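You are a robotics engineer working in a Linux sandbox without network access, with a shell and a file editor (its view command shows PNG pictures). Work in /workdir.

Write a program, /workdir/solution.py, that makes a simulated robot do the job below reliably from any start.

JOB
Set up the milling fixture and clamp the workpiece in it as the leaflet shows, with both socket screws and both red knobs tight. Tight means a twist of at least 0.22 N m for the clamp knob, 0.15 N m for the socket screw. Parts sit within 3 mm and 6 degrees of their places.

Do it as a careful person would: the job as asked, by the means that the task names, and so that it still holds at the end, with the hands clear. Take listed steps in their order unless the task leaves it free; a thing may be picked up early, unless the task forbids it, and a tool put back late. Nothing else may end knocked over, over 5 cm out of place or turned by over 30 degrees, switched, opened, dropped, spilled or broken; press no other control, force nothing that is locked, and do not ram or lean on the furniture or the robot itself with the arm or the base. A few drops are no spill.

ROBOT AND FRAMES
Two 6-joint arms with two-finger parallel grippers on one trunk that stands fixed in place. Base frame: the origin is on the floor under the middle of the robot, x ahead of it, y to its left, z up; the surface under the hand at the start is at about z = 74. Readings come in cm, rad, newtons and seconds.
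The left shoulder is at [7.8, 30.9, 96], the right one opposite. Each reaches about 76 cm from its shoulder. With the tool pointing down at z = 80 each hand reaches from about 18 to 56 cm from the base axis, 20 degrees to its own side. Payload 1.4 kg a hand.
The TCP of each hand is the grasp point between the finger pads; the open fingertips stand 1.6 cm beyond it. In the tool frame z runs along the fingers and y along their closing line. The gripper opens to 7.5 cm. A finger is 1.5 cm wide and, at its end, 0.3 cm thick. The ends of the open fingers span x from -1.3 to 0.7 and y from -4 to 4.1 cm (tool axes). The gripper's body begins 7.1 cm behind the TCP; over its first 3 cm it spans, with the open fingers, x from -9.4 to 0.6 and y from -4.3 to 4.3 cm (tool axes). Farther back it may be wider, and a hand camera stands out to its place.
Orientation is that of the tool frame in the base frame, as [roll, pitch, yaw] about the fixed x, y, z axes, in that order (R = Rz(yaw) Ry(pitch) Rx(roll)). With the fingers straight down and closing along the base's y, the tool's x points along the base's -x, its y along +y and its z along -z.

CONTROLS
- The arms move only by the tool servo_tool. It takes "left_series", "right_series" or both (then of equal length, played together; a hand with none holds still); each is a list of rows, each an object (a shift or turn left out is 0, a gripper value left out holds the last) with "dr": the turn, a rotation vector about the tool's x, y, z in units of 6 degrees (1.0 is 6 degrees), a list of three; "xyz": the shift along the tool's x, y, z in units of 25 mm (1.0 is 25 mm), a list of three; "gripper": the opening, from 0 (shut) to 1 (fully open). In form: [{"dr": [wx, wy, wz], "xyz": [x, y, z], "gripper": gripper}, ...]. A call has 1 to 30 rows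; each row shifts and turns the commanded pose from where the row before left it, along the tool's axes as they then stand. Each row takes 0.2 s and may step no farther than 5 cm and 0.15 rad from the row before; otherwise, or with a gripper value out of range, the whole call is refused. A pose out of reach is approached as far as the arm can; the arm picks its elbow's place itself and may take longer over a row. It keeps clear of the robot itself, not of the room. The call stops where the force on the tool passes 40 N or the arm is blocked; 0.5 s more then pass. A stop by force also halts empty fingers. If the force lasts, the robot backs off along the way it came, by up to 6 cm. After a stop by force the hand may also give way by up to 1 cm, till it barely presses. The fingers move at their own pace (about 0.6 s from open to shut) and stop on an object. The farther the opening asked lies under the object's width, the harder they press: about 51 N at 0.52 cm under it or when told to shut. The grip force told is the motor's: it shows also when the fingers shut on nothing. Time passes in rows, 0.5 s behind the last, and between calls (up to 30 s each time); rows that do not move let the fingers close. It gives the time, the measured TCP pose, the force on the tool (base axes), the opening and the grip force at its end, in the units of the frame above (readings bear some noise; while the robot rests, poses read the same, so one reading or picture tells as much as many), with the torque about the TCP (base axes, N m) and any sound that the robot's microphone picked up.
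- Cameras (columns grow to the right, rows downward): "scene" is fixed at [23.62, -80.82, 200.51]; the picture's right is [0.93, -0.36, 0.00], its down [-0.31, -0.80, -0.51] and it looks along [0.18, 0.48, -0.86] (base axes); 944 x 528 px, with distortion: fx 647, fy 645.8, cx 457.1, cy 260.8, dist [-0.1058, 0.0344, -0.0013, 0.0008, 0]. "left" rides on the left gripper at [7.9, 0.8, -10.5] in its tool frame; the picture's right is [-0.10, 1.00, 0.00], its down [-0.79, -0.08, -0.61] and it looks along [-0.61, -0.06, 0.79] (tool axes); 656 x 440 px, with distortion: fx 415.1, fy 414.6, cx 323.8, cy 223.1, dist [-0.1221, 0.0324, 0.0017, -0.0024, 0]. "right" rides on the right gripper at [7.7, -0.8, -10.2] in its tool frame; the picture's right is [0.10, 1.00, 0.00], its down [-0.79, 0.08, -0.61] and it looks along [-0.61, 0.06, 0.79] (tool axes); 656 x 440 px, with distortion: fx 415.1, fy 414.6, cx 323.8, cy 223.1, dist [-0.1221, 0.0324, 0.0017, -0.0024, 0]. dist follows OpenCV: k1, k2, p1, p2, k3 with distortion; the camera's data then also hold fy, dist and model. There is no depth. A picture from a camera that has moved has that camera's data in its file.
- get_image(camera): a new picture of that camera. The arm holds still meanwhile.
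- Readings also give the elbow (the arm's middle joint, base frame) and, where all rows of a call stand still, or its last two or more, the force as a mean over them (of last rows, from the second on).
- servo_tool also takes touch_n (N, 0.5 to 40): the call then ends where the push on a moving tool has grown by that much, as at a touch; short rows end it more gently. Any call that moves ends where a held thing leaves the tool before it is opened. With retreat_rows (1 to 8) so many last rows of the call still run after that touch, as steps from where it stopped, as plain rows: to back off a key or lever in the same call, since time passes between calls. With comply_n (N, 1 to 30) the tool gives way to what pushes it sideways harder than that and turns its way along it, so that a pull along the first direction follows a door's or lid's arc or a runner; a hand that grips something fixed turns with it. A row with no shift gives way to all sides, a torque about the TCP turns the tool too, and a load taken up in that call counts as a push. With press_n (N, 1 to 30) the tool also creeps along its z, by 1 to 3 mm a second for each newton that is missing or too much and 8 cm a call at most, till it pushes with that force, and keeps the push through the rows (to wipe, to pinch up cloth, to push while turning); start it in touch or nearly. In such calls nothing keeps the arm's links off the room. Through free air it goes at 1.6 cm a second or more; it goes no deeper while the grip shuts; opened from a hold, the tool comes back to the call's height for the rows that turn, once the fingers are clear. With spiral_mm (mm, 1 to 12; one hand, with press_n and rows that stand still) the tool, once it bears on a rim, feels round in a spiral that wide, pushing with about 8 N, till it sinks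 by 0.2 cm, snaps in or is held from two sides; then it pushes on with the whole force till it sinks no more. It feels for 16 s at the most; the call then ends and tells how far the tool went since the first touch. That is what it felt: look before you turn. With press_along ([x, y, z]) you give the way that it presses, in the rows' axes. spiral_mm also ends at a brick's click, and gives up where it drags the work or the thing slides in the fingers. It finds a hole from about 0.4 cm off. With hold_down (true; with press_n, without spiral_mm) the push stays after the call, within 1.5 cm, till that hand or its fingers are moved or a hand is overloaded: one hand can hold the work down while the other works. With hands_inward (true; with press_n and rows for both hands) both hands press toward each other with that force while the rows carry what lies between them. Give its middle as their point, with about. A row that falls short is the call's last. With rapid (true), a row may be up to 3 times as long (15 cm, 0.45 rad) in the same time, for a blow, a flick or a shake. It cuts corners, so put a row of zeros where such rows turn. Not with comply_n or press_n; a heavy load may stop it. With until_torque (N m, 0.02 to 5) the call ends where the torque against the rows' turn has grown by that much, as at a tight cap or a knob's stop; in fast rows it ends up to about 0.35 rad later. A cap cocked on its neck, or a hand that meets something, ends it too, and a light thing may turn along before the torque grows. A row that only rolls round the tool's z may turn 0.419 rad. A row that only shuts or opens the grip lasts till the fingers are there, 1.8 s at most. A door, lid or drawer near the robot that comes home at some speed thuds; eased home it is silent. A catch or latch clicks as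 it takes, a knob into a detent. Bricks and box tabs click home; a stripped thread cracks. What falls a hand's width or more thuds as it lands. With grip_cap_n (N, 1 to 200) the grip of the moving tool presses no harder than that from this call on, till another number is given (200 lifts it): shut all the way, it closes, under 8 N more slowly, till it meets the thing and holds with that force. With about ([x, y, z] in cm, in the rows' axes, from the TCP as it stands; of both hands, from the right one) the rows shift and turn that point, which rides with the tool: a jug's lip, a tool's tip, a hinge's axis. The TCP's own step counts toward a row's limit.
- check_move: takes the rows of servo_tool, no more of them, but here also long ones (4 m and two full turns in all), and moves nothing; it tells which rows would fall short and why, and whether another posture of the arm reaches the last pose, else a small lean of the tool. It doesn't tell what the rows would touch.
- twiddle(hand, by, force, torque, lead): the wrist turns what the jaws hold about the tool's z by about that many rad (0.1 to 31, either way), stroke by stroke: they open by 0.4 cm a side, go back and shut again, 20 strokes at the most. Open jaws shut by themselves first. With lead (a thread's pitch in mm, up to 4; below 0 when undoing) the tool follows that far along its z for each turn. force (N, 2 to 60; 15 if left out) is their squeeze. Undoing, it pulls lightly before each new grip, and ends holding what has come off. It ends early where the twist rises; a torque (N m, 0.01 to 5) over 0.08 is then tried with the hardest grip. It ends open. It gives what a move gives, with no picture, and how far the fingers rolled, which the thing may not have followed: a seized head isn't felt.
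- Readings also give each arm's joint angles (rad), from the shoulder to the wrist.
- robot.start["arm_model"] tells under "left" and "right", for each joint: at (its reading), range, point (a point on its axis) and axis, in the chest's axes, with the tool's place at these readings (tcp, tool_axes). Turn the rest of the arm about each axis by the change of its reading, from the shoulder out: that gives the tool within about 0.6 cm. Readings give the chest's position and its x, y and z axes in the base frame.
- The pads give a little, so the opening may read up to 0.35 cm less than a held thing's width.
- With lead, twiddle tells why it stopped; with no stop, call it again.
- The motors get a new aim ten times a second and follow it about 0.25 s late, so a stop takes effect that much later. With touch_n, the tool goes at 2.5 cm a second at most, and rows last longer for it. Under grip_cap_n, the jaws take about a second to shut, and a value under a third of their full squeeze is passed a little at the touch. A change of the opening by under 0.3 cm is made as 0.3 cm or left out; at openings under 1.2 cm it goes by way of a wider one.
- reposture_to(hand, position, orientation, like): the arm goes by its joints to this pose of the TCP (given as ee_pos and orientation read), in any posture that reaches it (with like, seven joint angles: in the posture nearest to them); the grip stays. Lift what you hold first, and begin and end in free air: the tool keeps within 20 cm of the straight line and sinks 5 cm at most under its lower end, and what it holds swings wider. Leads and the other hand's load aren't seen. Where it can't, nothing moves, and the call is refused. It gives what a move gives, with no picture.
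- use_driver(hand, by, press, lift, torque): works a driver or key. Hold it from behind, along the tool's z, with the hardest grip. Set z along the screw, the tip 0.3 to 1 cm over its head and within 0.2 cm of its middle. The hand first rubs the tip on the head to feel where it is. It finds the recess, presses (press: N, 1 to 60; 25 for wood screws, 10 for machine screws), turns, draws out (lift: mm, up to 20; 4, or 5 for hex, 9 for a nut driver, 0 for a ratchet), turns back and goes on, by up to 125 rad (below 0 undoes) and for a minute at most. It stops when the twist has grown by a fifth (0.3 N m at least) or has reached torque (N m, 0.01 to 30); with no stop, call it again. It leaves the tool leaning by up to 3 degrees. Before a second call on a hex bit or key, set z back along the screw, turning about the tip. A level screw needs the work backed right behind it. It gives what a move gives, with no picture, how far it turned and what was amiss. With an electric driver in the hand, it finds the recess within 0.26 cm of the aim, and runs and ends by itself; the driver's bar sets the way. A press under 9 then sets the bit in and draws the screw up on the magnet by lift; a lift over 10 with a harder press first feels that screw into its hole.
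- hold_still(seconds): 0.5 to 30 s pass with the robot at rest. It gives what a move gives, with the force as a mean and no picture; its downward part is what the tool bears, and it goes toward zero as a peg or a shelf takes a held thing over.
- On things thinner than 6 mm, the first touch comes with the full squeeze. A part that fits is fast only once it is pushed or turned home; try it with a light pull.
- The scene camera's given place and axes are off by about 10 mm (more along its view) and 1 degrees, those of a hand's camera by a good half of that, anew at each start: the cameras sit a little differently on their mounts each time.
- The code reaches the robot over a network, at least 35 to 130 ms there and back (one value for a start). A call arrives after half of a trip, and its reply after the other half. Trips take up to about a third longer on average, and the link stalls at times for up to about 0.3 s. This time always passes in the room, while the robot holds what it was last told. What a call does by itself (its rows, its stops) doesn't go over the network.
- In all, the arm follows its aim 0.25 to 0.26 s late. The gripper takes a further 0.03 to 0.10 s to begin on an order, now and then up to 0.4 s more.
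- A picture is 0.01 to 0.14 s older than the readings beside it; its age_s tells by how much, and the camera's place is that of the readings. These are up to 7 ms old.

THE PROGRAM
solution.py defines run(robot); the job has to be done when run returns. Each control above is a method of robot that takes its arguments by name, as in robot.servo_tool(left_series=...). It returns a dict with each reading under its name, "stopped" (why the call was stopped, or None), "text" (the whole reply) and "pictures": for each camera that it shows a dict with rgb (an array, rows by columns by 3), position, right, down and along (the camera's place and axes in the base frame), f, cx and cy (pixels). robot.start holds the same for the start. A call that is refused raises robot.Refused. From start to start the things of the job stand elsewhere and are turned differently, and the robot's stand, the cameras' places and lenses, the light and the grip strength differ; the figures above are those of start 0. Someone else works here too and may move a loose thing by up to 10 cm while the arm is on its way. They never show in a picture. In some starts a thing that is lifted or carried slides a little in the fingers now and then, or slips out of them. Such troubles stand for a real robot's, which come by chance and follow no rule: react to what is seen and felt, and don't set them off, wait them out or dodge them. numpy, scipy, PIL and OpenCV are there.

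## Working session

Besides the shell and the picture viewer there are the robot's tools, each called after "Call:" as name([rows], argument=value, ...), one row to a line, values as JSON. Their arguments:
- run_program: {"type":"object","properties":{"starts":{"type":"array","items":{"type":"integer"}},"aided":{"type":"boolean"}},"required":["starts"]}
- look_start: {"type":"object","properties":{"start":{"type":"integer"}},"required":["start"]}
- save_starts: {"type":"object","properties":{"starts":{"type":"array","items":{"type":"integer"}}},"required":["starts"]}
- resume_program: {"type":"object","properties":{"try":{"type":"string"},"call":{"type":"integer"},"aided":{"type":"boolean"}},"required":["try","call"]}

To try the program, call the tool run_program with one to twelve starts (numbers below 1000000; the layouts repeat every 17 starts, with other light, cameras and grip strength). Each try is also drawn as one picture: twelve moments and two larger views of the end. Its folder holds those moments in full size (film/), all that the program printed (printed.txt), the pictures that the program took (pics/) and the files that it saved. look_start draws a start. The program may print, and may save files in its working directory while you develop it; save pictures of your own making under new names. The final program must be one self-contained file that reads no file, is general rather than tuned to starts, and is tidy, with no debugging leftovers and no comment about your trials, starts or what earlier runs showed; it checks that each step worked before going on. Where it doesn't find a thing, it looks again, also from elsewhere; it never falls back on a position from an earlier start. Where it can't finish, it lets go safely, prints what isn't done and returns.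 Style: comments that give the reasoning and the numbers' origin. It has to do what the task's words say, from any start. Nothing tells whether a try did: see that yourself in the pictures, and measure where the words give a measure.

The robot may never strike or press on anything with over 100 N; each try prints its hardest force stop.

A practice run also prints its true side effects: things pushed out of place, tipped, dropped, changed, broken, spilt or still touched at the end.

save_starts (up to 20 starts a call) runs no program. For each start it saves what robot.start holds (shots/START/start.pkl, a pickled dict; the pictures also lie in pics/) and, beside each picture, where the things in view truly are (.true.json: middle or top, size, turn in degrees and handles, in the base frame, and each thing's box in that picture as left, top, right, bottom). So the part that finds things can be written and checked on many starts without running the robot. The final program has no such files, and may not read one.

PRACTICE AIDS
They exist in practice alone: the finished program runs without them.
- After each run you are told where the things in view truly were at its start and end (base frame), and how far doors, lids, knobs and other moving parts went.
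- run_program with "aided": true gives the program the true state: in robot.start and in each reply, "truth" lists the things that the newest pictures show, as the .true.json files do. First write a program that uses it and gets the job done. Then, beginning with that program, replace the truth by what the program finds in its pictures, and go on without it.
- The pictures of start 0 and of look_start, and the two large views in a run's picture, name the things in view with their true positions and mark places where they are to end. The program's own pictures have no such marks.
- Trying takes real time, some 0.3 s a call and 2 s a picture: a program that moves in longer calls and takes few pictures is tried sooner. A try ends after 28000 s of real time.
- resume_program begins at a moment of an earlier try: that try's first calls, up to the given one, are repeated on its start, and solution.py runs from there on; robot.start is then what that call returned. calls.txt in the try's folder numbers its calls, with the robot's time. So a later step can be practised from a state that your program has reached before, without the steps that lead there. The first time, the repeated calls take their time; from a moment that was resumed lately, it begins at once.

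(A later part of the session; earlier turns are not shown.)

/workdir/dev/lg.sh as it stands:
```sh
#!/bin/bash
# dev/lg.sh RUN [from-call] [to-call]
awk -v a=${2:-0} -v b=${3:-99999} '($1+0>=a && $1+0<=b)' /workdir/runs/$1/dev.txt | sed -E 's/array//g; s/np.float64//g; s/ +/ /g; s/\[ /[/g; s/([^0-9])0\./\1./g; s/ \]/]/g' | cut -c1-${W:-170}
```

```bash
cd /workdir && cat dev/src/72_grips.py dev/src/75_cell.py
```

```text
# --------------------------------------------------------------------------- ways to hold a part

class Grips:
    """Ways to pinch a shape across one width: tool poses in the shape's frame, and their costs.

    The pads close along the y axis of `frame` and touch the shape within the ranges `x` and
    `z` there. The wider the touch is spread, the better the grip resists twisting.
    """

    def __init__(self, shape, width, x, z, frame=np.eye(4), grams=0, extra=0):
        self.shape, self.width = shape, width
        touch = corners(np.linspace(*x, int((x[1] - x[0]) / .2) + 1), [0], np.linspace(*z, 13))
        anchors = corners(np.linspace(*x, int((x[1] - x[0]) / 1.6) // 2 * 2 + 3)[1:-1], [0], [max(np.mean(z), z[1] - .8)])
        steepest = 180 if len(shape.rests) > 1 and shape.folds in (0, 6) else 66
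        R = turn(1, rad(np.arange(-steepest, min(steepest + 1, 180), 6.))) @ DOWN
        if shape.folds == 1 or width == shape.height:       # no twin has the camera on the other side
            R = np.concatenate([R, turn(2, np.pi) @ R])
        # The anchor lies on the finger's last 1.3 cm.
        spots = corners((-.5, -.25, 0, .25, .5) if x[1] - x[0] < 1 else (-.4, 0, .4), [0], (1.45, 1.3, 1.1, .9, .6, .3))
        poses = (pose(anchors[:, None, None], R[:, None]) @ pose(-spots)).reshape(-1, 4, 4)
        on = apply(inv(poses), touch)
        inside = np.min([1.6 - on[..., 2], on[..., 2] + 1, FINGER_EDGE - on[..., 0], (on[..., 0] - on[..., 2] + 2.3) * .7], 0)
        weight = np.clip(inside / .3, 0, 1) + 1e-6
        middle = weight @ touch / weight.sum(1)[:, None]
        spread = np.sqrt((weight * norm(touch - middle[:, None]) ** 2).sum(1) / weight.sum(1))
        hanging = abs(middle[:, 0])
        cost = extra + (.5 + (.03 + grams / 1500) * hanging) / (spread + .05) + 1 - np.minimum(weight.sum(1) / 12, 1)
        good = (spread > .09) & (weight.sum(1) > 3)
        self.poses, self.costs = frame @ poses[good], cost[good]


ASKEW = .45                 # rad by which the pads may meet a round part askew; shutting, they square it up
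ACROSS = turn(2, np.pi / 2)
ALL_GRIPS = [*(Grips(shape, 1.6, (0, 0), (1.2, 2.4)) for shape in (BUTTON, PIN, BALL)),
             Grips(POST, 1.6, (0, 0), (1.2, 4.2)), Grips(PIN, 1, (0, 0), (2.4, 3.4), extra=2),
             Grips(SCREW, 1.3, (0, 0), (2.2, 3)), Grips(WASHER, 2.2, (0, 0), (0, .8)),
             Grips(KNOB, 3.2, (-.8, .8), (1.2, 2.2)), Grips(STRAP, 2.4, (-4.1, 3.1), (0, 1.2)),
             Grips(BLOCK, 2.4, (-3, 3), (0, 1.6)), Grips(BLOCK, 6, (-1.2, 1.2), (0, 1.6), pose(R=ACROSS)),
             Grips(WORKPIECE, 5.6, (-5.6, 5.6), (0, 1.8), grams=280),
             # What lies across the arm's way can be taken by its two ends.
             *(Grips(shape, shape.height, (-.2, .2), (-.25, .25), pose(shape.middle, shape.rests[1].T @ ACROSS), extra=1)
               for shape in (SCREW, BUTTON, PIN, POST, BALL))]
GRIPS = {shape: [grips for grips in ALL_GRIPS if grips.shape is shape] for shape in EXPECTED}


def twins(shape, T):
    """The poses that look like T. For a round thing that lies, the two with its y axis level."""
    if shape.folds or abs(T[2, 2]) > .9:
        count = shape.folds or 24
        return T @ pose(R=turn(2, np.arange(count) * 2 * np.pi / count))
    return T @ pose(R=turn(2, np.arctan2(T[2, 1], T[2, 0]) + np.array([0, np.pi])))


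def cramp(arm, tools, balls, things):
    """The cost of too little room. The fingertips may come close to what lies flat under them."""
    X, radii = arm_balls(arm, arm.angles(tools), balls)
    tips = np.r_[balls[:, 2] > .9, np.zeros(len(radii) - len(balls), bool)]
    body = clearance(X[:, ~tips], radii[~tips], things, TABLE, 1.)
    under = clearance(X[:, tips], radii[tips], things, TABLE, .4)
    beside = clearance(X[:, tips] + .3 * EZ, radii[tips], things, TABLE, .7)
    room = np.minimum(body + .15, beside + .3)
    return np.where((np.minimum(body, under) > .04) & (beside > .12), 1.5 * (1 / np.maximum(room, .1) - 1) + .05 / np.maximum(under, .04), np.inf)


def stances(arm, grips, T, gape, things, rises):
    """For each grip, the least cost of holding the part at T, and the twin of T that has it.

    The hand must have room there and `rises` over it, with the fingers up to `gape` wider
    than the part. The cost is infinite where it hasn't, and grows near limits and obstacles.
    Without `things` only the table counts, which is much quicker.
    """
    copies = twins(grips.shape, T)
    tools = copies[:, None] @ grips.poses
    balls = hand_balls(min(grips.width + gape, FULL_OPENING), grips.width)
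    upward = tools[:1 if abs(T[2, 2]) > .999 else None, :, 2]
    low = (upward[..., :3] @ balls[:, :3].T - balls[:, 3]).min(-1) + upward[..., 3] - TABLE
    cost = np.full(tools.shape[:2], np.inf)
    twin, grip = np.nonzero((abs(tools[..., 2, 1]) < ASKEW + .01) & (low > .04))
    slack = np.min([arm.slack(arm.angles(shifted(tools[twin, grip], rise * EZ))) for rise in rises], 0)
    cost[twin, grip] = np.where(slack > .04, .12 / np.maximum(slack, .04), np.inf)
    for failed in arm.failures:
        cost += 1.5 * (norm((tools - failed)[..., :3, :].reshape(*cost.shape, 12) * np.tile([1, 1, 1, .1], 3)) < .45)
    # From less than 28 degrees above, the camera tells distances poorly.
    cost += (np.maximum(.47 - tools[..., 2, :3] @ unit(arm.eye[:3, 3] - 1.3 * EZ), 0) / .2) ** 2
    if things is None:
        cost += .05 / np.clip(low, .04, .4)
        return cost.min(0), copies[cost.argmin(0)]
    # Clearance takes the longest to work out: each grip's twins are tried best first, till one has room.
    best, chosen, every = np.full(cost.shape[1], np.inf), np.zeros(cost.shape[1], int), np.arange(cost.shape[1])
    for twin in cost.argsort(0):
        grip = np.nonzero(cost[twin, every] < best - .5)[0]
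        if len(grip):
            twin = twin[grip]
            total = cost[twin, grip] + np.max([cramp(arm, shifted(tools[twin, grip], rise * EZ), balls, things)
                                               for rise in rises], 0)
            better = total < best[grip]
            best[grip[better]], chosen[grip[better]] = total[better], twin[better]
    return best, copies[chosen]


class Seat(Thing):
    """A part's place. Coming down, the part meets its guide at the height `entry` and is let go
    at `release`. A threaded one then rests at `start`, and is screwed down from there."""

    def __init__(self, shape, place, z, entry, start=None, release=None, yaw=0):
        super().__init__(shape, pose(level(place, z), turn(2, rad(yaw))))
        self.entry, self.start = entry, start or z
        self.release = release or self.start
        # What is set down is pressed a little; what falls the last bit may be held that much too low.
        self.aim, self.lowest = (release, release - .4) if release else (self.start - .35, self.start)
        self.part, self.caught, self.turns = None, False, 0.

    def at(self, z):
        return shifted(self.T, EZ * (z - self.T[2, 3]))


def leaflet_steps():
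    """The places, in the leaflet's order.

    The collars stand 1.2 cm high and carry the workpiece (1.8 cm), on which the straps
    (1.2 cm) and then the washers (0.8 cm) lie.
    """
    pegs = lambda shape, holes: [Seat(shape, hole, -1.2, 0) for hole in holes]
    return [[Seat(BLOCK, TAPPED_HOLES.mean(0), 0, 0, yaw=90)],
            [Seat(SCREW, hole, -.6, 1.6, start=-.1) for hole in TAPPED_HOLES],
            pegs(PIN, PIN_HOLES) + pegs(BUTTON, BUTTON_HOLES),
            pegs(BALL, BALL_HOLES) + pegs(POST, POST_HOLES),
            [Seat(WORKPIECE, (0, 0), 1.2, 2.7, yaw=90)],
            [Seat(STRAP, stud, 3, STUD_RIM, yaw=-90 * np.sign(stud[1])) for stud in STUDS],
            [Seat(WASHER, stud, 4.2, STUD_RIM, release=4.7) for stud in STUDS],
            [Seat(KNOB, stud, 5, STUD_RIM, start=5.72) for stud in STUDS]]


# --------------------------------------------------------------------------- the two arms at the table

FOLDED = -.1        # with the upper arm leaning farther back, the robot may find its own body in the way


class Cell:
    """The arms and what is known of their surroundings; moves them and takes pictures."""

    def __init__(self, robot):
        self.robot = robot
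        self.random = np.random.default_rng(0)
        self.arms = [Arm(robot, side) for side in ("right", "left")]
        self.calibration = Calibration(self.arms)
        self.lens = {arm.side: View(arm, robot.start["pictures"][arm.side]) for arm in self.arms}
        self.plate = Thing(PLATE, pose())
        self.studs = [Thing(STUD, pose(level(place))) for place in STUDS]
        self.things = [self.plate, *self.studs]
        self.ghosts, self.surveyed = [], False
        self.working = None                 # the arm that is out over the table

    def other(self, arm):
        return self.arms[arm is self.arms[0]]

    def obstacles(self, arm, without=()):
        things = self.things if self.surveyed else [Thing(UNSEEN, arm.stand)]
        return [Thing(TRUNK, arm.stand)] + [thing for thing in things if thing not in without and thing is not arm.held]

    def body(self, arm):
        """An arm as an obstacle for the other one."""
        middles = np.linspace(*apply(arm.stand, arm.chain.joints(arm.q))[1:3], 4)
        pieces = [block("black", *zip(p - 5, p + 5)) for p in middles]
        return [Thing(Shape("arm", pieces), pose()), Thing(HAND, arm.tool())]

    def room(self, arm, q):
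        """Clearance of the arm, with what it holds, at joint angles q (n x 6)."""
        balls = hand_balls(arm.opening)
        if arm.held:
            balls = np.vstack([balls, np.pad(apply(arm.grasp, arm.held.shape.skin), ((0, 0), (0, 1)))])
        return clearance(*arm_balls(arm, q, balls), self.obstacles(arm) + self.body(self.other(arm)))

    def way(self, arm, goal):
        """Joint angles that lead to the goal: straight over the things or, failing that, by some detour."""
        room_at = functools.partial(self.room, arm)
        if (way := route(arm, arm.goal, goal, room_at)) is not None:
            return way
        for _ in range(40):
            via = arm.chain.raised((arm.goal + goal) / 2 + self.random.normal(0, .35, 6), 8.)
            if arm.slack(via) > .1 and via[1] > FOLDED and room_at(via[None])[0] > 2:
                legs = [route(arm, *ends, room_at) for ends in ((arm.goal, via), (via, goal))]
                if all(leg is not None for leg in legs):
                    return np.vstack(legs)
        raise NoWay("there is no free way for the arm")

    def travel(self, arm, goal):
        for _ in range(3):
            way = self.way(arm, goal)
            fading = np.exp(-norm(goal - arm.goal))     # what was learnt holds only near where it was
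            arm.trim, arm.shift = arm.trim * fading, arm.shift * fading
            stopped = arm.follow(way)
            arm.resync()
            if not stopped:
                return
            LOG('TROUBLE travel stopped')
            arm.follow(arm.chain.raised(arm.goal, np.array([2., 4])))
            arm.resync()
        raise NoWay("the arm is stopped on its way")

    def park(self, arm):
        """Put the hand beside the robot, where it is in nobody's way."""
        heading = 1.15 * arm.out
        place = arm.chain.base + 27 * np.array([np.cos(heading), np.sin(heading), 0]) + 4 * EZ
        self.travel(arm, arm.chain.angles(pose(place, attitude(heading, 0))))

    def go(self, arm, goal):
        """Travel, after the other arm has made room."""
        if self.working is not arm:
            if self.working:
                self.park(self.working)
            self.working = arm
        self.travel(arm, goal)

    def approach(self, arm, T):
        """Travel to just over a pose, since quick moves overshoot by a centimetre, and come down slowly."""
        self.go(arm, arm.chain.raised(arm.angles(T), 1.8))
        arm.slide(T)

    def viewpoints(self, arm, targets, distances, tilts, count=1500):
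        """Random safe joint angles from which the camera faces one of the targets."""
        between = lambda low, high: self.random.uniform(low, high, count)
        target = targets[self.random.integers(len(targets), size=count)]
        outward = target - apply(arm.stand, [arm.chain.base])
        R = attitude(np.arctan2(outward[:, 1], outward[:, 0]) + between(-.9, .9), between(*tilts), between(-1.3, 1.3))
        # The fingers cover the picture's lower half, so the target is put into the upper one.
        sight = unit(np.c_[between(-.25, .25), between(-.35, -.05), np.ones(count)]) * between(*distances)[:, None]
        sight = apply(arm.eye, sight)
        q = arm.angles(pose(target - (R @ sight[..., None])[..., 0], R))
        q = q[(arm.slack(q) > .1) & (q[:, 1] > FOLDED)]
        things = self.obstacles(arm)
        return q[clearance(*arm_balls(arm, q, hand_balls(arm.opening)), things, TABLE + 5) > 2] if len(q) else q

    def sees(self, arm, q, X):
        """Which points the camera would have in its picture, beside the fingers (n x m)."""
        lens = self.lens[arm.side]
        lens.opening = arm.opening
        return sample(lens.free(25), lens.pixels(apply(inv(arm.tool(q) @ arm.eye), X)), cv2.INTER_NEAREST) > 0

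    def tour(self, arm, stops):
        """Take a picture at each of the joint angles, always going to the nearest next."""
        stops, views = list(stops), []
        while stops:
            with contextlib.suppress(NoWay):
                self.go(arm, stops.pop(int(np.argmin([abs(q - arm.goal).max() for q in stops]))))
                views.append(arm.look())
        return views

    def overview(self, arm, spots, times, distances):
        """Pictures that show each of the spots several times, as far as the arm can see them."""
        spots = spots[norm(spots - apply(arm.stand, [arm.chain.base])) < 84]
        if not len(spots):
            return []
        q = self.viewpoints(arm, spots, distances, (-.6, .3), 4000)
        sight = (arm.tool(q) @ arm.eye)[:, None, :3, 3] - spots
        shown = self.sees(arm, q, spots) & (norm(sight) < distances[1] + 10) & (unit(sight)[..., 2] > .6)
        wanted, stops = np.full(len(spots), times), []
        while len(q) and (shown @ wanted).max() > min(5, len(spots) / 10):
            best = (shown @ wanted).argmax()
            stops.append(q[best])
            wanted = np.maximum(wanted - shown[best], 0)
            shown[abs(q - q[best]).max(1) < .25] = False
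        return self.tour(arm, stops)

    def close_look(self, place, radius, elevation=1.4):
        """A picture of a place from nearby, from as nearly `elevation` rad over the horizon as can be."""
        X = place + np.vstack([radius * circle(8), [[0, 0, 0]]])
        options = []
        for arm in self.arms:
            q = self.viewpoints(arm, place[None], (14, 22), (-.8, .7), 3000)
            q = q[self.sees(arm, q, X).all(1)] if len(q) else q
            if len(q):
                sight = (arm.tool(q) @ arm.eye)[:, :3, 3] - place
                cost = (3 * abs(np.arcsin(unit(sight)[:, 2]) - elevation) + .1 * norm(sight) + .3 * abs(q - arm.goal).max(1)
                        - .1 * self.sees(arm, q, level(HOLES[norm(level(HOLES) - place) < 12])).sum(1) + 2 * (arm is not self.working))
                for k in cost.argsort()[:12]:
                    hidden = np.any([thing.hides(place + sight[k], X) & (thing.distance(X) > .3) for thing in self.things], 0)
                    options.append((cost[k] + 3 * hidden.mean(), arm, q[k]))
        for _, arm, q in sorted(options, key=lambda option: option[0]):
            if views := self.tour(arm, [q]):
                return views[0]
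        raise Trouble("a place can't be looked at")

    def learn_from(self, view):
        """Add a picture to the calibration, if the plate is found in it by its holes."""
        camera = match_holes(view)
        if camera is not None:
            camera, information, good, share = fit_camera(view, camera, PLATE_EDGES, (6, 6, 5, 4, 3, 3, 2, 2, 2), 1.8)
            if good > 90 and share > .55:
                self.calibration.add(view, camera, information)
                return True
        return False

    def calibrate(self, arm, wanted=12):
        """Look at the plate from postures as different as can be."""
        edges = PLATE_EDGES[::4, :3]
        for _ in range(3):
            known = [arm.true(links) for links, _, _ in self.calibration.sights[arm.side]]
            missing = max(wanted - len(known), 8 - sum(q[1:4].sum() < 3.1 for q in known))
            if missing <= 0:
                return
            q = self.viewpoints(arm, level(HOLES[2:6]), (20, 38), (-.2, .8), 5000)
            q = q[self.sees(arm, q, edges).mean(1) > .7]
            stops = []
            for _ in range(missing):
                stops.append(q[norm(q[:, None] - np.array(known + stops + [arm.goal])).min(1).argmax()])
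            for view in self.tour(arm, stops):
                self.learn_from(view)
            self.calibration.solve()
        if len(self.calibration.sights[arm.side]) < wanted // 2:
            raise Trouble("the plate can't be seen well enough")

    def get_bearings(self):
        """Take the overview and calibrate both arms; gives the overview's pictures."""
        for arm in sorted(self.arms, key=lambda arm: -arm.out * arm.tool()[1, 3]):
            arm.grip(FULL_OPENING)
            self.park(arm)
        views = []
        for arm in self.arms:
            half = apply(arm.stand, corners(np.arange(22, 82, 3), arm.out * np.arange(-6, 72, 3), [74]))
            own = self.overview(arm, half, 2, (28, 46))
            self.calibration.tips[arm.side] = fingertip_pixels(own)
            if not sum(self.learn_from(view) for view in own) + len(views):
                raise Trouble("the plate isn't found")
            self.calibration.solve()
            self.calibrate(arm)
            arm.table = table_colour(own)
            views += own
        return views

    def search(self, middle, radius):
        """Look round a place for the things that are missing."""
        steps = np.arange(-radius, radius + 1, 2.5)
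        spots = level(middle[:2], TABLE) + corners(steps, steps, [0])
        spots = spots[(norm(spots[:, :2] - middle[:2]) < radius + 1) & (abs(spots[:, :2] - TABLE_MIDDLE) < TABLE_HALF).all(1)]
        away = [norm(spots - apply(arm.stand, [arm.chain.base])) - 10 * (arm is self.working) for arm in self.arms]
        views = []
        for arm, own in sorted(zip(self.arms, (away[0] <= away[1], away[0] > away[1])), key=lambda x: x[0] is not self.working):
            if own.any():
                arm.grip(FULL_OPENING)
                views += self.overview(arm, spots[own], 3, (20, 34))
        low, high = spots.min(0)[:2] - 2, spots.max(0)[:2] + 2
        self.things += survey(views, self.things, (low + high) / 2, (high - low) / 2, self.ghosts)
        KEEP('search', (self, views, (low + high) / 2, (high - low) / 2))
```

```bash
cd /workdir && for s in 8 14 12 3 0; do echo "== $s"; W=135 dev/lg.sh 034_start$s | head -40; done
```

```text
== 8
 139 228 survey knob:.81 knob:.80 asher:.78 block:.77 post:.73 post:.73 block:.72 clamp:.69 block:.69 utton:.69 utton:.68 clamp:.68 pie
 139 228 == ck 139 surveyed
 145 270 take strap clamp right slide 25.6 w0 lean 24 q [.7 .7] off [.22 .14 .04] ERR[.19 -.05 .04] y-110 t0 #1
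 153 284 pressed [-.03 -.1 -.14] [-5.2 .1 7.1]
 154 287 slid [-4.33 2.5 .] [-2.18 1.9 -.14] [4.1 -.3 .6]
 171 312 survey clamp:.66[17.4 -12.]
 177 326 take strap clamp right slide 25.0 w0 lean 24 q [.68 .68] off [.21 .12 -.01] ERR[.17 -.09 -.01] y-103 t0 #2
 184 339 pressed [.06 -.06 -.13] [-4.1 .3 7.]
 185 342 slid [-5. . .] [-2.46 -.1 -.03] [3.3 .2 .7]
 199 365 survey clamp:.67[16.4 -12.]
 204 374 take strap clamp right slide 25.7 w0 lean 25 q [.77 .77] off [-. .06 .09] ERR[.09 -.11 .09] y-103 t0 #3
 211 386 pressed [-.14 .04 -.21] [-4.7 .1 7.4]
 212 389 slid [-2.5 4.33 .] [-.54 3.71 -.11] [3.8 -.4 .5]
 229 414 survey clamp:.69[16. -8.8] clamp:.41[14.8 -7.4]
 234 428 take strap clamp right slide 25.6 w0 lean 25 q [.69 .69] off [-.12 -.07 .16] ERR[.07 -.18 .16] y-98 t0 #4
 240 439 pressed [-.02 -.1 -.29] [-3.6 .5 6.6]
 241 442 slid [-2.5 4.33 .] [-.62 3.42 -.19] [3. -1.1 1.5]
 255 464 survey clamp:.67[15.3 -6.5]
 260 475 take strap clamp right slide 26.4 w0 lean 20 q [.67 .67] off [.25 .08 .02] ERR[.17 -.02 .02] y-93 t0 #5
 272 494 pressed [.14 -.16 -.17] [-5.8 -.6 7.8]
 273 496 slid [-2.5 4.33 .] [-.21 3.91 -.14] [2.7 -1.4 2.8]
 287 517 survey clamp:.71[15.5 -2.9]
 292 529 take strap clamp right slide 26.8 w0 lean 25 q [.68 .68] off [.31 -.06 -.03] ERR[.19 -.05 -.03] y-90 t0 #6
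 297 539 pressed [-.04 .02 -.17] [-4. -1.6 6.4]
 298 542 slid [-2.5 -4.33 .] [-.77 -3.24 -.03] [3.1 1.3 .4]
 312 566 survey clamp:.70[15. -4.8]
 317 578 take socket screw right slide 36.5 w0 lean 55 q [.74 .74 .21] off [.23 .03 .22] ERR[36.16 -15.82 .32] y-149 t81 #7
 320 584 pressed [-.04 -.08 -.21] [-3.7 .1 1.7]
 321 587 slid [. 5. .] [.67 4.38 1.98] [-5.4 -.7 5.6]
 338 618 survey screw:.68[19.3 -29.9]
 343 629 take socket screw right slide 32.8 w0 lean 55 q [.77 .77 .24] off [-.07 .11 .12] ERR[35.54 -14.03 .22] y-149 t81 #8
 355 647 pressed [-.15 .02 .05] [-1.3 .9 2.5]
 356 652 slid [. 9. .] [.24 8.83 .8] [-4.5 -1.4 2.3]
 373 680 survey screw:.67[21.9 -24.1]
 373 680 READY socket screw cost 5.0 r0
 373 680 == ck 373 end
== 14
 136 218 survey knob:.81 knob:.81 post:.76 block:.74 asher:.74 block:.73 block:.68 clamp:.67 post:.67 utton:.66 piece:.65 utton:.63 x k
 136 218 == ck 136 surveyed
 143 269 take shoulder pin right fetch w1 lean 58 q [.68 .68 .33] off [.14 .16 .06] ERR[.11 .1 .11] y-116 t0 #1
 149 279 grip miss [-.08 .02 -.08] opening .70
 155 293 hand .63 [-.64 .6 -14.32] reg 0 .00 [. . .] at ERR[-.09 .08 .41] y-89 t84 #2
 158 298 laid [.23 -.03 .56 -.01 -.02 .01]
 162 303 READY shoulder pin cost 8.5 r0
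 162 303 == ck 162 end
== 12
 124 200 survey knob:.79 knob:.76 asher:.74 post:.73 post:.73 asher:.69 clamp:.68 clamp:.67 utton:.66 screw:.64 block:.60 screw:.58 blo
 124 200 == ck 124 surveyed
 129 240 take workpiece left slide 38.9 w0 lean 59 q [.55 .55] off [-. -.02 -.28] ERR[-.18 .01 -.28] y80 t0 #1
 134 252 pressed [.3 -.36 -.63] [-5.4 1.2 6.2]
 135 259 slid [-7. 12.12 .] [-5.52 10.8 -1.85] [3.8 -1.8 .5]
 155 290 survey piece:.53[25.3 25.3]
 161 303 take workpiece left slide 37.6 w0 lean 50 q [.55 .55] off [.06 -.19 -.34] ERR[-.11 .07 -.34] y83 t0 #2
 166 316 pressed [.89 -.28 -.11] [-6.3 1.8 6.9]
 167 322 slid [-7. 12.12 .] [-5.25 10.23 -1.74] [3.1 -2.1 .4]
 187 353 survey piece:.52[25. 26.1]
 192 365 take workpiece left slide 37.3 w0 lean 49 q [.52 .52] off [-.11 -.16 -.22] ERR[-.28 -.06 -.22] y85 t0 #3
 200 382 pressed [.72 -.24 -.17] [-3.5 .8 5.8]
 201 388 slid [-7. 12.12 .] [-4.43 10.58 -.28] [3. -1.5 1.2]
 221 418 survey piece:.55[20.4 36.9]
 226 431 take workpiece left slide 24.6 w0 lean 40 q [.56 .56] off [-.12 .03 -.29] ERR[-.17 .04 -.29] y88 t0 #4
 233 446 pressed [.31 -.36 -.91] [-4.3 -.3 7.]
 234 452 slid [-14. . .] [-10.25 -.2 -.36] [3.3 -.2 2.4]
 251 481 survey piece:.58[10.5 37.]
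 257 496 take workpiece left slide 22.1 w0 lean 20 q [.68 .68] off [.2 -.08 -.58] ERR[-.01 -.14 -.58] y89 t0 #5
 265 512 pressed [.25 .83 -1.04] [-3.5 -.2 11.1]
 266 517 slid [-7.79 4.5 .] [-3.38 3.19 -.97] [3.4 -2. 4.2]
 280 540 survey piece:.62[7.1 39.5]
 280 540 READY workpiece cost 12.1 r1
 286 558 take strap clamp right slide 26.7 w0 lean 20 q [.73 .73] off [.1 -.24 -.07] ERR[.07 .06 -.07] y79 t0 #6
 291 568 pressed [-.1 -.03 -.01] [-5.6 3.9 8.9]
 293 576 slid [-7. -12.12 .] [-5.11 -9.89 -1.23] [-3.5 5.4 5.8]
 310 601 survey clamp:.69[3.5 -45.1]
 315 613 take strap clamp right slide 27.1 w0 lean 25 q [.75 .75] off [.14 -.16 -.11] ERR[.17 -.04 -.11] y80 t0 #7
 321 624 pressed [-.02 .08 -.1] [-4.5 2.8 6.6]
 323 632 slid [-7. -12.12 .] [-5.19 -10. -1.24] [-1.9 6.6 4.2]
 340 657 survey clamp:.64[3.3 -45.9]
 345 670 take strap clamp right slide 27.3 w0 lean 25 q [.73 .73] off [.45 .06 -.11] ERR[.09 .05 -.11] y79 t0 #8
 354 686 pressed [-.03 .17 -.04] [-4.8 2.6 7.9]
 355 688 slid [-2.5 4.33 .] [-.89 2.9 -.13] [2.6 -2.5 1.7]
 369 710 survey clamp:.68[2.9 -43.7]
 374 722 take strap clamp right slide 26.1 w0 lean 25 q [.77 .77] off [.45 -.05 -.11] ERR[.12 .03 -.11] y80 t0 #9
 381 735 pressed [-.1 .1 -.16] [-5.6 2. 7.2]
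 383 742 slid [-7. -12.12 .] [-5.12 -11.7 -.35] [-2. 4.5 5.4]
 400 767 survey clamp:.70[-1.9 -55.4]
 400 767 READY strap clamp cost 11.3 r1
== 3
 130 198 survey knob:.79 knob:.77 block:.76 post:.73 block:.71 utton:.70 block:.69 screw:.69 clamp:.69 post:.69 asher:.67 clamp:.67 scr
 130 198 == ck 130 surveyed
 136 239 take workpiece left slide 37.1 w0 lean 50 q [.57 .57] off [.22 -.13 -.38] ERR[.01 -.09 -.38] y88 t0 #1
 140 250 pressed [.56 -.19 -.39] [-4.1 1.5 6.3]
 141 257 slid [-7. 12.12 .] [-4.79 9.65 -.12] [2.4 -2.4 2.3]
 161 287 survey piece:.58[17.1 20.9]
 167 300 take workpiece left slide 35.9 w0 lean 40 q [.51 .51] off [-.02 -.19 -.34] ERR[-.04 -.03 -.34] y82 t0 #2
 174 314 pressed [.49 .01 -.82] [-5.6 2.4 8.3]
 175 318 slid [-4.33 2.5 .] [-1.66 1.13 -.87] [3.1 -1.9 2.7]
 192 343 survey piece:.61[14.8 21.5]
 197 352 take workpiece left slide 35.9 w0 lean 35 q [.57 .57] off [.06 -.07 -.29] ERR[-.04 -.08 -.29] y79 t0 #3
 201 363 pressed [.89 -.52 -.37] [-6.4 2.2 9.3]
 203 370 slid [. 14. .] [2.95 12.36 -.18] [-1.7 -1.2 1.8]
 220 395 survey piece:.50[17.8 30.3]
 225 407 take workpiece left slide 35.8 w0 lean 34 q [.52 .52] off [.17 -.03 -.32] ERR[-.04 .02 -.32] y77 t0 #4
 231 420 pressed [.1 -.25 -1.06] [-5.1 -.9 7.7]
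 232 423 slid [-4.33 -2.5 .] [-1.26 -1.88 -1.4] [4. 1.2 2.8]
 249 451 survey piece:.57[15.9 29.3]
 254 460 take workpiece left slide 35.4 w0 lean 30 q [.58 .58] off [.11 -.27 -.38] ERR[-.03 -.12 -.38] y76 t0 #5
 258 470 pressed [.32 .31 -1.58] [-5. .9 9.4]
 260 478 slid [. 14. .] [2.57 11.42 -1.26] [-3.3 -3. 6.5]
 277 505 survey piece:.56[18. 40.2]
 283 518 take workpiece left slide 23.0 w0 lean 35 q [.51 .51] off [.15 .15 -.24] ERR[-.07 .16 -.24] y79 t0 #6
 290 534 pressed [.77 .34 -1.58] [-3.9 -.5 7.3]
 291 541 slid [-12.12 7. .] [-8.47 6.26 -.97] [4.3 -1. 2.4]
 305 563 survey piece:.59[9.2 46.3]
 312 581 take strap clamp right slide 33.3 w0 lean 40 q [.78 .78] off [.21 .19 -.07] ERR[.3 .35 -.07] y150 t0 #7
 321 596 pressed [.2 .14 .01] [-3.4 -1.1 5.5]
 322 599 slid [-2.5 4.33 .] [-1.27 3.8 -.19] [1.7 .2 1.4]
 345 632 survey clamp:.67[18. -13.5]
 351 647 take strap clamp right slide 33.6 w0 lean 39 q [.78 .78] off [.3 .04 -.1] ERR[.29 .32 -.1] y154 t0 #8
 356 656 pressed [.36 -.03 .01] [-4.5 -.7 4.8]
 357 659 slid [-2.5 4.33 .] [-1.11 3.6 -.15] [3.9 -1. -.2]
 374 685 survey clamp:.70[18.1 -12.5]
 380 699 take strap clamp right slide 33.1 w0 lean 39 q [.76 .76] off [.13 .15 -.08] ERR[.16 .27 -.08] y157 t0 #9
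 385 709 pressed [.31 .1 .] [-4.3 -1.4 5.1]
 386 712 slid [-2.5 4.33 .] [-1.08 3.61 -.19] [3.6 -.3 1.2]
 403 737 survey clamp:.67[17.5 -9.1]
 409 750 take strap clamp right slide 33.0 w0 lean 39 q [.74 .74] off [.15 .11 -.11] ERR[.16 .27 -.11] y168 t0 #10
 416 763 pressed [.34 .23 .05] [-4.2 -.5 4.7]
== 0
 127 201 survey knob:.81 knob:.79 block:.75 post:.73 block:.70 post:.70 utton:.66 utton:.66 block:.65 asher:.65 asher:.65 x key:.63 pie
 127 201 == ck 127 surveyed
 133 238 take workpiece left slide 31.1 w0 lean 40 q [.59 .59] off [-.27 -.05 -.18] ERR[-.14 -.09 -.18] y-131 t0 #1
 138 250 pressed [.98 -.65 -.05] [-5.8 2.8 10.1]
 139 257 slid [-. -14. .] [2.68 -12.55 -1.7] [-6.7 6.3 7.3]
 167 307 survey piece:.58[17.8 13.]
 173 324 take workpiece left slide 32.3 w0 lean 45 q [.57 .57] off [.27 -.12 -.16] ERR[-.11 -.07 -.16] y-124 t0 #2
 178 337 pressed [.51 -.27 -.56] [-5.3 1.4 8.8]
 179 343 slid [-. -14. .] [3.76 -12.42 -.86] [-2.5 4.3 5.1]
 207 394 survey piece:.53[21.8 .6]
 212 406 take workpiece right slide 28.7 w0 lean 45 q [.54 .53] off [-.01 .28 -.08] ERR[.01 .1 -.08] y-124 t0 #3
 217 417 pressed [.67 .49 -.33] [-6.8 -1.4 9.]
 218 424 slid [-7. -12.12 .] [-4.45 -10.42 -.16] [1.3 1.2 1.9]
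 235 451 survey piece:.61[18. -9.2]
 235 451 READY workpiece cost 3.4 r0
 240 464 take socket screw right slide 27.5 w0 lean 35 q [.78 .78 .08] off [.13 -.09 -.] ERR[22.12 -7.19 .1] y-153 t81 #4
 246 474 pressed [-.03 -.01 .04] [-3.6 .4 2.3]
 247 478 slid [. 9. .] [.1 8.38 .04] [-4.3 -1.8 1.2]
 261 500 survey screw:.66[14.4 -28.4]
 261 500 READY socket screw cost 14.0 r1
 261 500 == ck 261 end
```

```bash
cd /workdir && cat dev/t19.py dev/data.py dev/rec.py; cat dev/src/40_shapes.py | sed -n 1,120p; ls shots/12 shots/12/pics
```

```text
exec(open('dev/t18.py').read().split('for s,shape in')[0])
c=ck('032_start14',133); t=far(c,PIN); print([(x.shape.name,x.T[:2,3].round(1)) for x in c.things if norm(x.middle-t.middle)<20])
for axis in circle(12):
    S=Stop(c,PIN,about(t.middle,rot(ASKEW*axis))@t.T,t); x=S.costs.min(); m=S.move(S.costs.argmin()); T=m.start@m.grip; S.rate(False); print(axis,'%.1f %.1f'%(x,S.costs.min()),m.arm.slack(m.arm.angles(T)) if x<99 else '')
from replay import *
import json
from sol import *
import sol
np.set_printoptions(precision=2, suppress=True, linewidth=200)
def shot(f):
    j=json.load(open(f[:-4]+'.json')); j['rgb']=cv2.imread(f)[:,:,::-1].copy(); return j
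def load(d):
    r=Replay(d); c=Cell(r); V,truth=pickle.load(open(d+'/views.pkl','rb')); views=[]
    for v in V:
        arm=c.arms[v['side']=='left']; w=View(arm,shot(v['file'])); w.links,w.opening=v['links'],v['opening']; w.file=v['file']; views.append(w)
    return c,views,truth
def grid(ims,n):
    ims=list(ims)
    while len(ims)%n: ims.append(ims[0]*0)
    return np.vstack([np.hstack(ims[i:i+n]) for i in range(0,len(ims),n)])
def save(f,im): cv2.imwrite(f,np.clip(im,0,255).astype(np.uint8)[:,:,::-1])
def calibrated(d):
    """cell with a calibration like the program's (cached), views"""
    c,views,truth=load(d); f=d+'/cal.pkl'
    if os.path.exists(f):
        c.calibration.sights,c.calibration.tips,c.calibration.values=pickle.load(open(f,'rb')); c.calibration.misses(c.calibration.values)
    else:
        for arm in c.arms:
            own=[v for v in views if v.arm is arm]
            if len(own)<8: continue
            c.calibration.tips[arm.side]=fingertip_pixels(own[:13])
            for v in own[:26]:
                if len(c.calibration.sights[arm.side])<13: c.learn_from(v)
            c.calibration.solve()
        pickle.dump((c.calibration.sights,c.calibration.tips,c.calibration.values),open(f,'wb'))
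    return c,views
def crop(v,p,half,n=240):
    """upright virtual close-up of point p, +-half cm"""
    C=v.camera; z=unit(p-C[:3,3]); x=np.cross(z,EZ); x=unit(x) if norm(x)>.05 else EY; y=np.cross(z,x)
    g=np.linspace(-half,half,n); X=p+g[None,:,None]*x+g[:,None,None]*y
    U=v.project(X.reshape(-1,3)).reshape(n,n,2).astype(np.float32)
    return cv2.remap(v.rgb,U,None,cv2.INTER_CUBIC)
SH={'rest button':BUTTON,'heel post':POST,'shoulder pin':PIN,'tooling ball':BALL,'socket screw':SCREW,'thick washer':WASHER,'clamp knob':KNOB,'setting block':BLOCK,'aluminum workpiece':WORKPIECE,'strap clamp':STRAP,'plug block':PLUG_BLOCK,'key block':KEY_BLOCK,'yellow hex key':KEY}
def true_things(s):
    from truth import truth
    out=[]
    for t in truth(s):
        if t['name'] not in SH: continue
        sh=SH[t['name']]; R=turn(2,rad(t['yaw']+180*(sh is STRAP)))@turn(1,rad(t['tilt']))
        out.append(Thing(sh,pose(t['c']-R@sh.middle,R)))
    return out
def overlay(v,camera,things,p,half,n=240,gamma=.7,others=()):
    z=unit(p-camera[:3,3]); x=np.cross(z,EZ); x=unit(x) if norm(x)>.05 else EY; y=np.cross(z,x)
    g=np.linspace(-half,half,n); X=p+g[None,:,None]*x+g[:,None,None]*y
    U=v.pixels(apply(inv(camera),X.reshape(-1,3))).reshape(n,n,2).astype(np.float32)
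    im=(255*(cv2.remap(v.rgb,U,None,cv2.INTER_CUBIC)/255.)**gamma).astype(np.uint8)
    for t in things:
        X=shown_edges(v,t,others)[0]-camera[:3,3]; X=X/(X@z)[:,None]*norm(p-camera[:3,3])
        for a,b in np.c_[X@x,X@y]: 
            i,j=int(round((b/half+1)*(n-1)/2)),int(round((a/half+1)*(n-1)/2))
            if 0<=i<n-1 and 0<=j<n-1: im[i:i+2,j:j+2]=(255,0,255)
    return im
def ck(run,n):
    return loads(open(f'/workdir/runs/{run}/ck_{n}.pkl','rb').read())
def vw(run,k):
    return loads(open(f'/workdir/runs/{run}/v_{k}.pkl','rb').read())
def drawn(view,things,extra=None,txt='',size=(260,220)):
    im=cv2.resize(view.rgb,None,fx=2,fy=2,interpolation=cv2.INTER_CUBIC); im=(255*(im/255.)**.7).astype(np.uint8)
    for t in things:
        for u,v in shown_edges(view,t)[1]*2+.5: im[max(int(v),0):int(v)+2,max(int(u),0):int(u)+2]=(255,0,255)
    if extra is not None:
        for u,v in view.project(extra[view.shows(extra)])*2+.5: im[max(int(v),0):int(v)+2,max(int(u),0):int(u)+2]=(0,255,0)
    u,v=(view.project([things[0].middle])[0]*2).astype(int); a,b=size
    u,v=np.clip(u,a,im.shape[1]-a),np.clip(v,b,im.shape[0]-b)
    im=np.ascontiguousarray(im[v-b:v+b,u-a:u+a]); cv2.putText(im,txt,(5,20),0,.6,(255,255,0),2); return im
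import pickle, time, os, sys, traceback, io
np.set_printoptions(precision=2, suppress=True, linewidth=200)
class Rec:
    """dev only: logs replies"""
    def __init__(self, robot, first=0):
        self.r=robot; self.Refused=robot.Refused; self.start=robot.start; self.log=[]; self.last=robot.start; self.first=first; self.pics=0; DEV['robot']=self
    def __getattr__(self, name):
        if name.startswith('__') or name in ('r','log'): raise AttributeError(name)
        def call(**k):
            try: x=getattr(self.r,name)(**k)
            except self.Refused as e:
                self.log.append((name,k,'REFUSED '+str(e))); LOG('REFUSED',name,e); raise
            y={a:b for a,b in x.items() if a!='pictures'}
            y['pictures']={c:{a:b for a,b in p.items() if a!='rgb'} for c,p in (x.get('pictures') or {}).items()}
            self.log.append((name,k,y))
            if 't' in x: self.last=x
            self.reply=x
            if x.get('stopped'): LOG('    STOPPED',x['stopped'])
            return x
        return call
    @property
    def n(self): return self.first+sum(not isinstance(x[2],str) for x in self.log)
    def dump(self):
        pickle.dump((dict(self.start),self.log),open('log.pkl','wb')); open('dev.txt','w').write('\n'.join(DEV['lines'])+'\n')
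DEV={'lines':[],'robot':None,'pic':0}
def _names():
    out={}
    for k,v in globals().items():
        if isinstance(v,Shape) or (isinstance(v,type) and v.__module__==Shape.__module__): out[id(v)]=k
    return out
def dumps(x):
    names=_names(); f=io.BytesIO()
    class P(pickle.Pickler):
        def persistent_id(self,o):
            if isinstance(o,Rec): return 'ROBOT'
            if isinstance(o,View): o.__dict__.pop('image',None); o.__dict__.pop('open',None)
            return names.get(id(o))
    P(f).dump(x); return f.getvalue()
def loads(b,robot=None):
    class U(pickle.Unpickler):
        def persistent_load(self,k): return robot if k=='ROBOT' else globals()[k]
    return U(io.BytesIO(b)).load()
def checkpoint(x,tag=''):
    n=DEV['robot'].n; open(f'ck_{n}.pkl','wb').write(dumps(x)); LOG(f'== ck {n} {tag}')
def LOG(*a,view=None,things=()):
    r=DEV['robot']
    if r is None: return
    line=f"{r.n:4d} {r.last.get('t',0):6.0f} "+' '.join(f'{x:.2f}' if isinstance(x,float) else str(x) for x in a)
    if view is not None:
        DEV['pic']+=1; tr=TRUTH(things[0]) if things else None
        if tr is not None: line+=f" ERR{(things[0].middle-tr[0]).round(2)} y{tr[1]:.0f} t{tr[2]:.0f}"; view.truth=tr
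        line+=f" #{DEV['pic']}"
        im=cv2.resize(view.rgb,None,fx=2,fy=2,interpolation=cv2.INTER_CUBIC); im=(255*(im/255.)**.7).astype(np.uint8)
        for t in things:
            for u,v in shown_edges(view,t)[1]*2+.5: im[max(int(v),0):int(v)+2,max(int(u),0):int(u)+2]=(255,0,255)
        u,v=(view.project([things[0].middle])[0]*2).astype(int) if things else view.size
        u,v=np.clip(u,260,im.shape[1]-260),np.clip(v,220,im.shape[0]-220)
        im=np.ascontiguousarray(im[v-220:v+220,u-260:u+260]); cv2.putText(im,f"#{DEV['pic']}",(5,20),0,.7,(255,255,0),2)
        cv2.imwrite(f"o_{DEV['pic']}.jpg",im[:,:,::-1])
        open(f"v_{DEV['pic']}.pkl",'wb').write(dumps((view,things)))
    DEV['lines'].append(line)
def guarded(robot,f):
    try: f()
    except Exception as e: LOG(traceback.format_exc()[-900:]); print(repr(e))
    finally: robot.dump()
def KEEP(name,x):
    if DEV['robot'] is not None: open(f"{name}_{DEV['robot'].n}.pkl",'wb').write(dumps(x))
def resumed(robot,run,n):
    robot=Rec(robot,n); c=loads(open(f'/workdir/runs/{run}/ck_{n}.pkl','rb').read(),robot); DEV['cell']=c; return robot,c
ORIGIN={0:(47,-5),1:(47,5),2:(42,-15),3:(52,-10),4:(42,-10),5:(42,-5),6:(52,-5),7:(47,-10),8:(47,-15),9:(52,0),10:(47,-5),11:(47,5),12:(52,-10),14:(52,-10),13:(42,-5),15:(42,0),16:(47,0)}
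def TRUTH(thing):
    """true middle (plate frame), yaw, tilt of the nearest thing of that kind"""
    r=DEV['robot']; t=r.reply.get('truth') if r and hasattr(r,'log') and r.log else None
    if not t: return None
    t=t['things'] if isinstance(t,dict) else t
    c=DEV.get('cell'); o=-c.arms[0].stand[:3,:3].T@c.arms[0].stand[:3,3]
    o=min((np.r_[x-.3,y,76] for x,y in ORIGIN.values()),key=lambda p:norm(p-o))
    own=[(np.array(x['centre'])-o,x['yaw'],x['tilt']) for x in t if x['name'].split()[-1]==thing.shape.name.split()[-1] and ('block' not in x['name'] or x['name']==thing.shape.name)]
    return min(own,key=lambda x:norm(x[0]-thing.middle)) if own else None
def auto(robot,*options):
    """resume from whichever (run, call) has this start's readings"""
    for run,n in options:
        st,log=pickle.load(open(f'/workdir/runs/{run}/log.pkl','rb')); rs=[x[2] for x in log if not isinstance(x[2],str)]
        first=int(open(f'/workdir/runs/{run}/dev.txt').read().split()[-1]) if 0 else 0
        if any('t' in r and abs(r['t']-robot.start['t'])<.3 and norm(np.subtract(r['left_ee_pos'],robot.start['left_ee_pos']))+norm(np.subtract(r['right_ee_pos'],robot.start['right_ee_pos']))<.5 for r in rs if 't' in robot.start): return resumed(robot,run,n)
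    raise KeyError(list(robot.start))
# --------------------------------------------------------------------------- shapes
# All sizes (cm) were measured on the things themselves. The plate, in its own frame:

POST_HOLES = np.array([[0, 10.8], [0, -10.8]])          # blue rings
PIN_HOLES = np.array([[1.5, 3.8], [-1.5, -3.8]])        # yellow rings
BUTTON_HOLES = np.array([[-1.5, 3.8], [1.5, -3.8]])     # black rings
BALL_HOLES = np.array([[6.6, -5.8]])                    # white ring
TAPPED_HOLES = np.array([[6.6, 6.4], [6.6, 2.8]])
STUDS = np.array([[0, 7.8], [0, -7.8]])
HOLES = np.vstack([POST_HOLES, PIN_HOLES, BUTTON_HOLES, BALL_HOLES, TAPPED_HOLES])
PLATE_X, PLATE_Y = (-5, 9), (-13, 13)
RING_RADIUS, RING_HEIGHT = .87, .06
STUD_TOP, STUD_RIM = 6.3, 6.1

# A finger, in the tool frame, is a plate: straight on the camera's side, slanting on the other.
FINGER = np.array([[1.6, -.7, .3],          # z, its edge away from the camera, thickness
                   [-1, -3.2, .6],
                   [-5, -7.3, 1.9],
                   [-7.1, -9.4, 1.9]])
FINGER_EDGE = .7
FINGERTIPS = np.array([[.62, -3.9, 1.48], [.62, 3.9, 1.48]])    # the open fingers' corners


def level(xy, z=0.):
    xy = np.asarray(xy, float)
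    return np.concatenate([xy, np.full(xy.shape[:-1] + (1,), z)], -1)


def circle(count):
    angle = np.arange(count) * 2 * np.pi / count
    return np.c_[np.cos(angle), np.sin(angle), 0 * angle]


def corners(x, y, z):
    return np.array(list(itertools.product(x, y, z)), float)


def hand_outline(opening):
    """Convex point clouds that cover what the hand camera sees of the hand."""
    clouds = [corners((-9.4, 1.3), (-6, 6), (-5.9, -9))]
    for side in (-1, 1):
        rings = [corners((back, FINGER_EDGE), side * (opening / 2 + np.array([0, thick])), [z])
                 for z, back, thick in FINGER]
        clouds += [np.vstack(pair) for pair in zip(rings, rings[1:])]
    return clouds


def lowest_corner(R):
    """The shut fingertips' lowest corner, from the TCP, for tool axes R (... x 3 x 3)."""
    ends = corners((FINGER[0, 1], FINGER_EDGE), (-FINGER[0, 2], FINGER[0, 2]), [FINGER[0, 0]]) @ np.swapaxes(R, -1, -2)
    return np.take_along_axis(ends, ends[..., 2:].argmin(-2, keepdims=True), -2)[..., 0, :]


def hand_balls(opening, shut=None):
    """Balls (x, y, z, radius) that fill the hand, its fingers anywhere from `shut` to `opening`.

    Those far from the fingertips are 0.6 cm too large: small turns move them more.
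    """
    balls = []
    inner = opening if shut is None else shut
    for z in (1.45, 1, .5, 0, -.6, -1.3, -2.1, -3, -4, -5.2, -6.4):
        back, thick = (np.interp(-z, -FINGER[:, 0], FINGER[:, k]) for k in (1, 2))
        r = thick / 2
        for x in np.linspace(back + r, FINGER_EDGE - r, int((FINGER_EDGE - back) / (.45 + 1.2 * r)) + 2):
            for y in np.linspace(inner, opening, int((opening - inner) / (1.2 + 2 * r) + .9) + 1) / 2 + r:
                balls += [[x, y, z, r], [x, -y, z, r]]
    balls += [[*p, 2.1] for p in corners(np.linspace(-7.9, -.8, 4), np.linspace(-4, 4, 5), [-8.6])]
    balls += [[-4.4, 0, z, 4.6] for z in (-13, -16.6)]                      # motor and wrist
    balls += [[*(p @ turn(1, rad(37.6)) + [8.6, 0, -11.4]), 1] for p in corners((-.8, .8), (-1.4, 0, 1.4), (-.8, .8))]   # camera
    balls += [[x, 0, -12.5, 2] for x in (1.5, 4, 6.5)]                      # its stalk
    return np.array(balls)


class Piece:
    """A convex piece of a thing, with its faces' planes and points along its edges."""

    def __init__(self, colour, points, turned=False):
        self.colour, self.points, self.turned = colour, np.asarray(points, float), turned
        low, high = self.points.min(0), self.points.max(0)
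        self.middle, self.half = (low + high) / 2, (high - low) / 2
        hull = ConvexHull(self.points)
        self.planes = np.unique(hull.equations.round(6), axis=0)
        # Each row of `edges`: a point, the edge's direction and length there, its two faces' normals.
        edges = []
        for face, corner in np.argwhere(hull.neighbors > np.arange(len(hull.neighbors))[:, None]):
            normals = hull.equations[[face, hull.neighbors[face, corner]], :3]
            if normals[0] @ normals[1] < .9999:
                a, b = self.points[np.delete(hull.simplices[face], corner)]
                count = min(int(norm(b - a) / .2) + 1, 40)
                edges += [np.r_[a + (b - a) * (k + .5) / count, (b - a) / count, normals.ravel()] for k in range(count)]
        self.edges = np.array(edges)

    def distance(self, X):
        """Distance of points from the box or cylinder round the piece; below 0 inside."""
        if self.colour == "paper":
            return (X @ self.planes[:, :3].T + self.planes[:, 3]).max(-1)
        d = abs(X - self.middle)
        if self.turned:
            d = np.stack([np.hypot(d[..., 0], d[..., 1]), d[..., 2]], -1) - self.half[::2]
        else:
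            d = d - self.half
        return norm(np.maximum(d, 0)) + np.minimum(d.max(-1), 0)

    def hides(self, eye, X):
        """Whether the piece lies between the eye and each point."""
        height = self.planes[:, :3] @ eye + self.planes[:, 3] + .02
        slope = (X - eye) @ self.planes[:, :3].T
        with np.errstate(divide="ignore", invalid="ignore"):
            crossing = -height / slope
        enters = np.where(slope < 0, crossing, 0).max(1, initial=0)
        return enters < np.where(slope >= 0, crossing, 1).min(1, initial=1)


def turned(colour, *profile, at=(0, 0)):
    """A piece from its (radius, height) pairs."""
    return Piece(colour, np.vstack([r * circle(24) + [*at, z] for r, z in profile]), True)


def block(colour, x, y, z):
    return Piece(colour, corners(x, y, z))
shots/12:
pics
start.pkl

shots/12/pics:
000_left.json
000_left.png
000_left.true.json
000_right.json
000_right.png
000_right.true.json
000_scene.json
000_scene.png
000_scene.true.json
```

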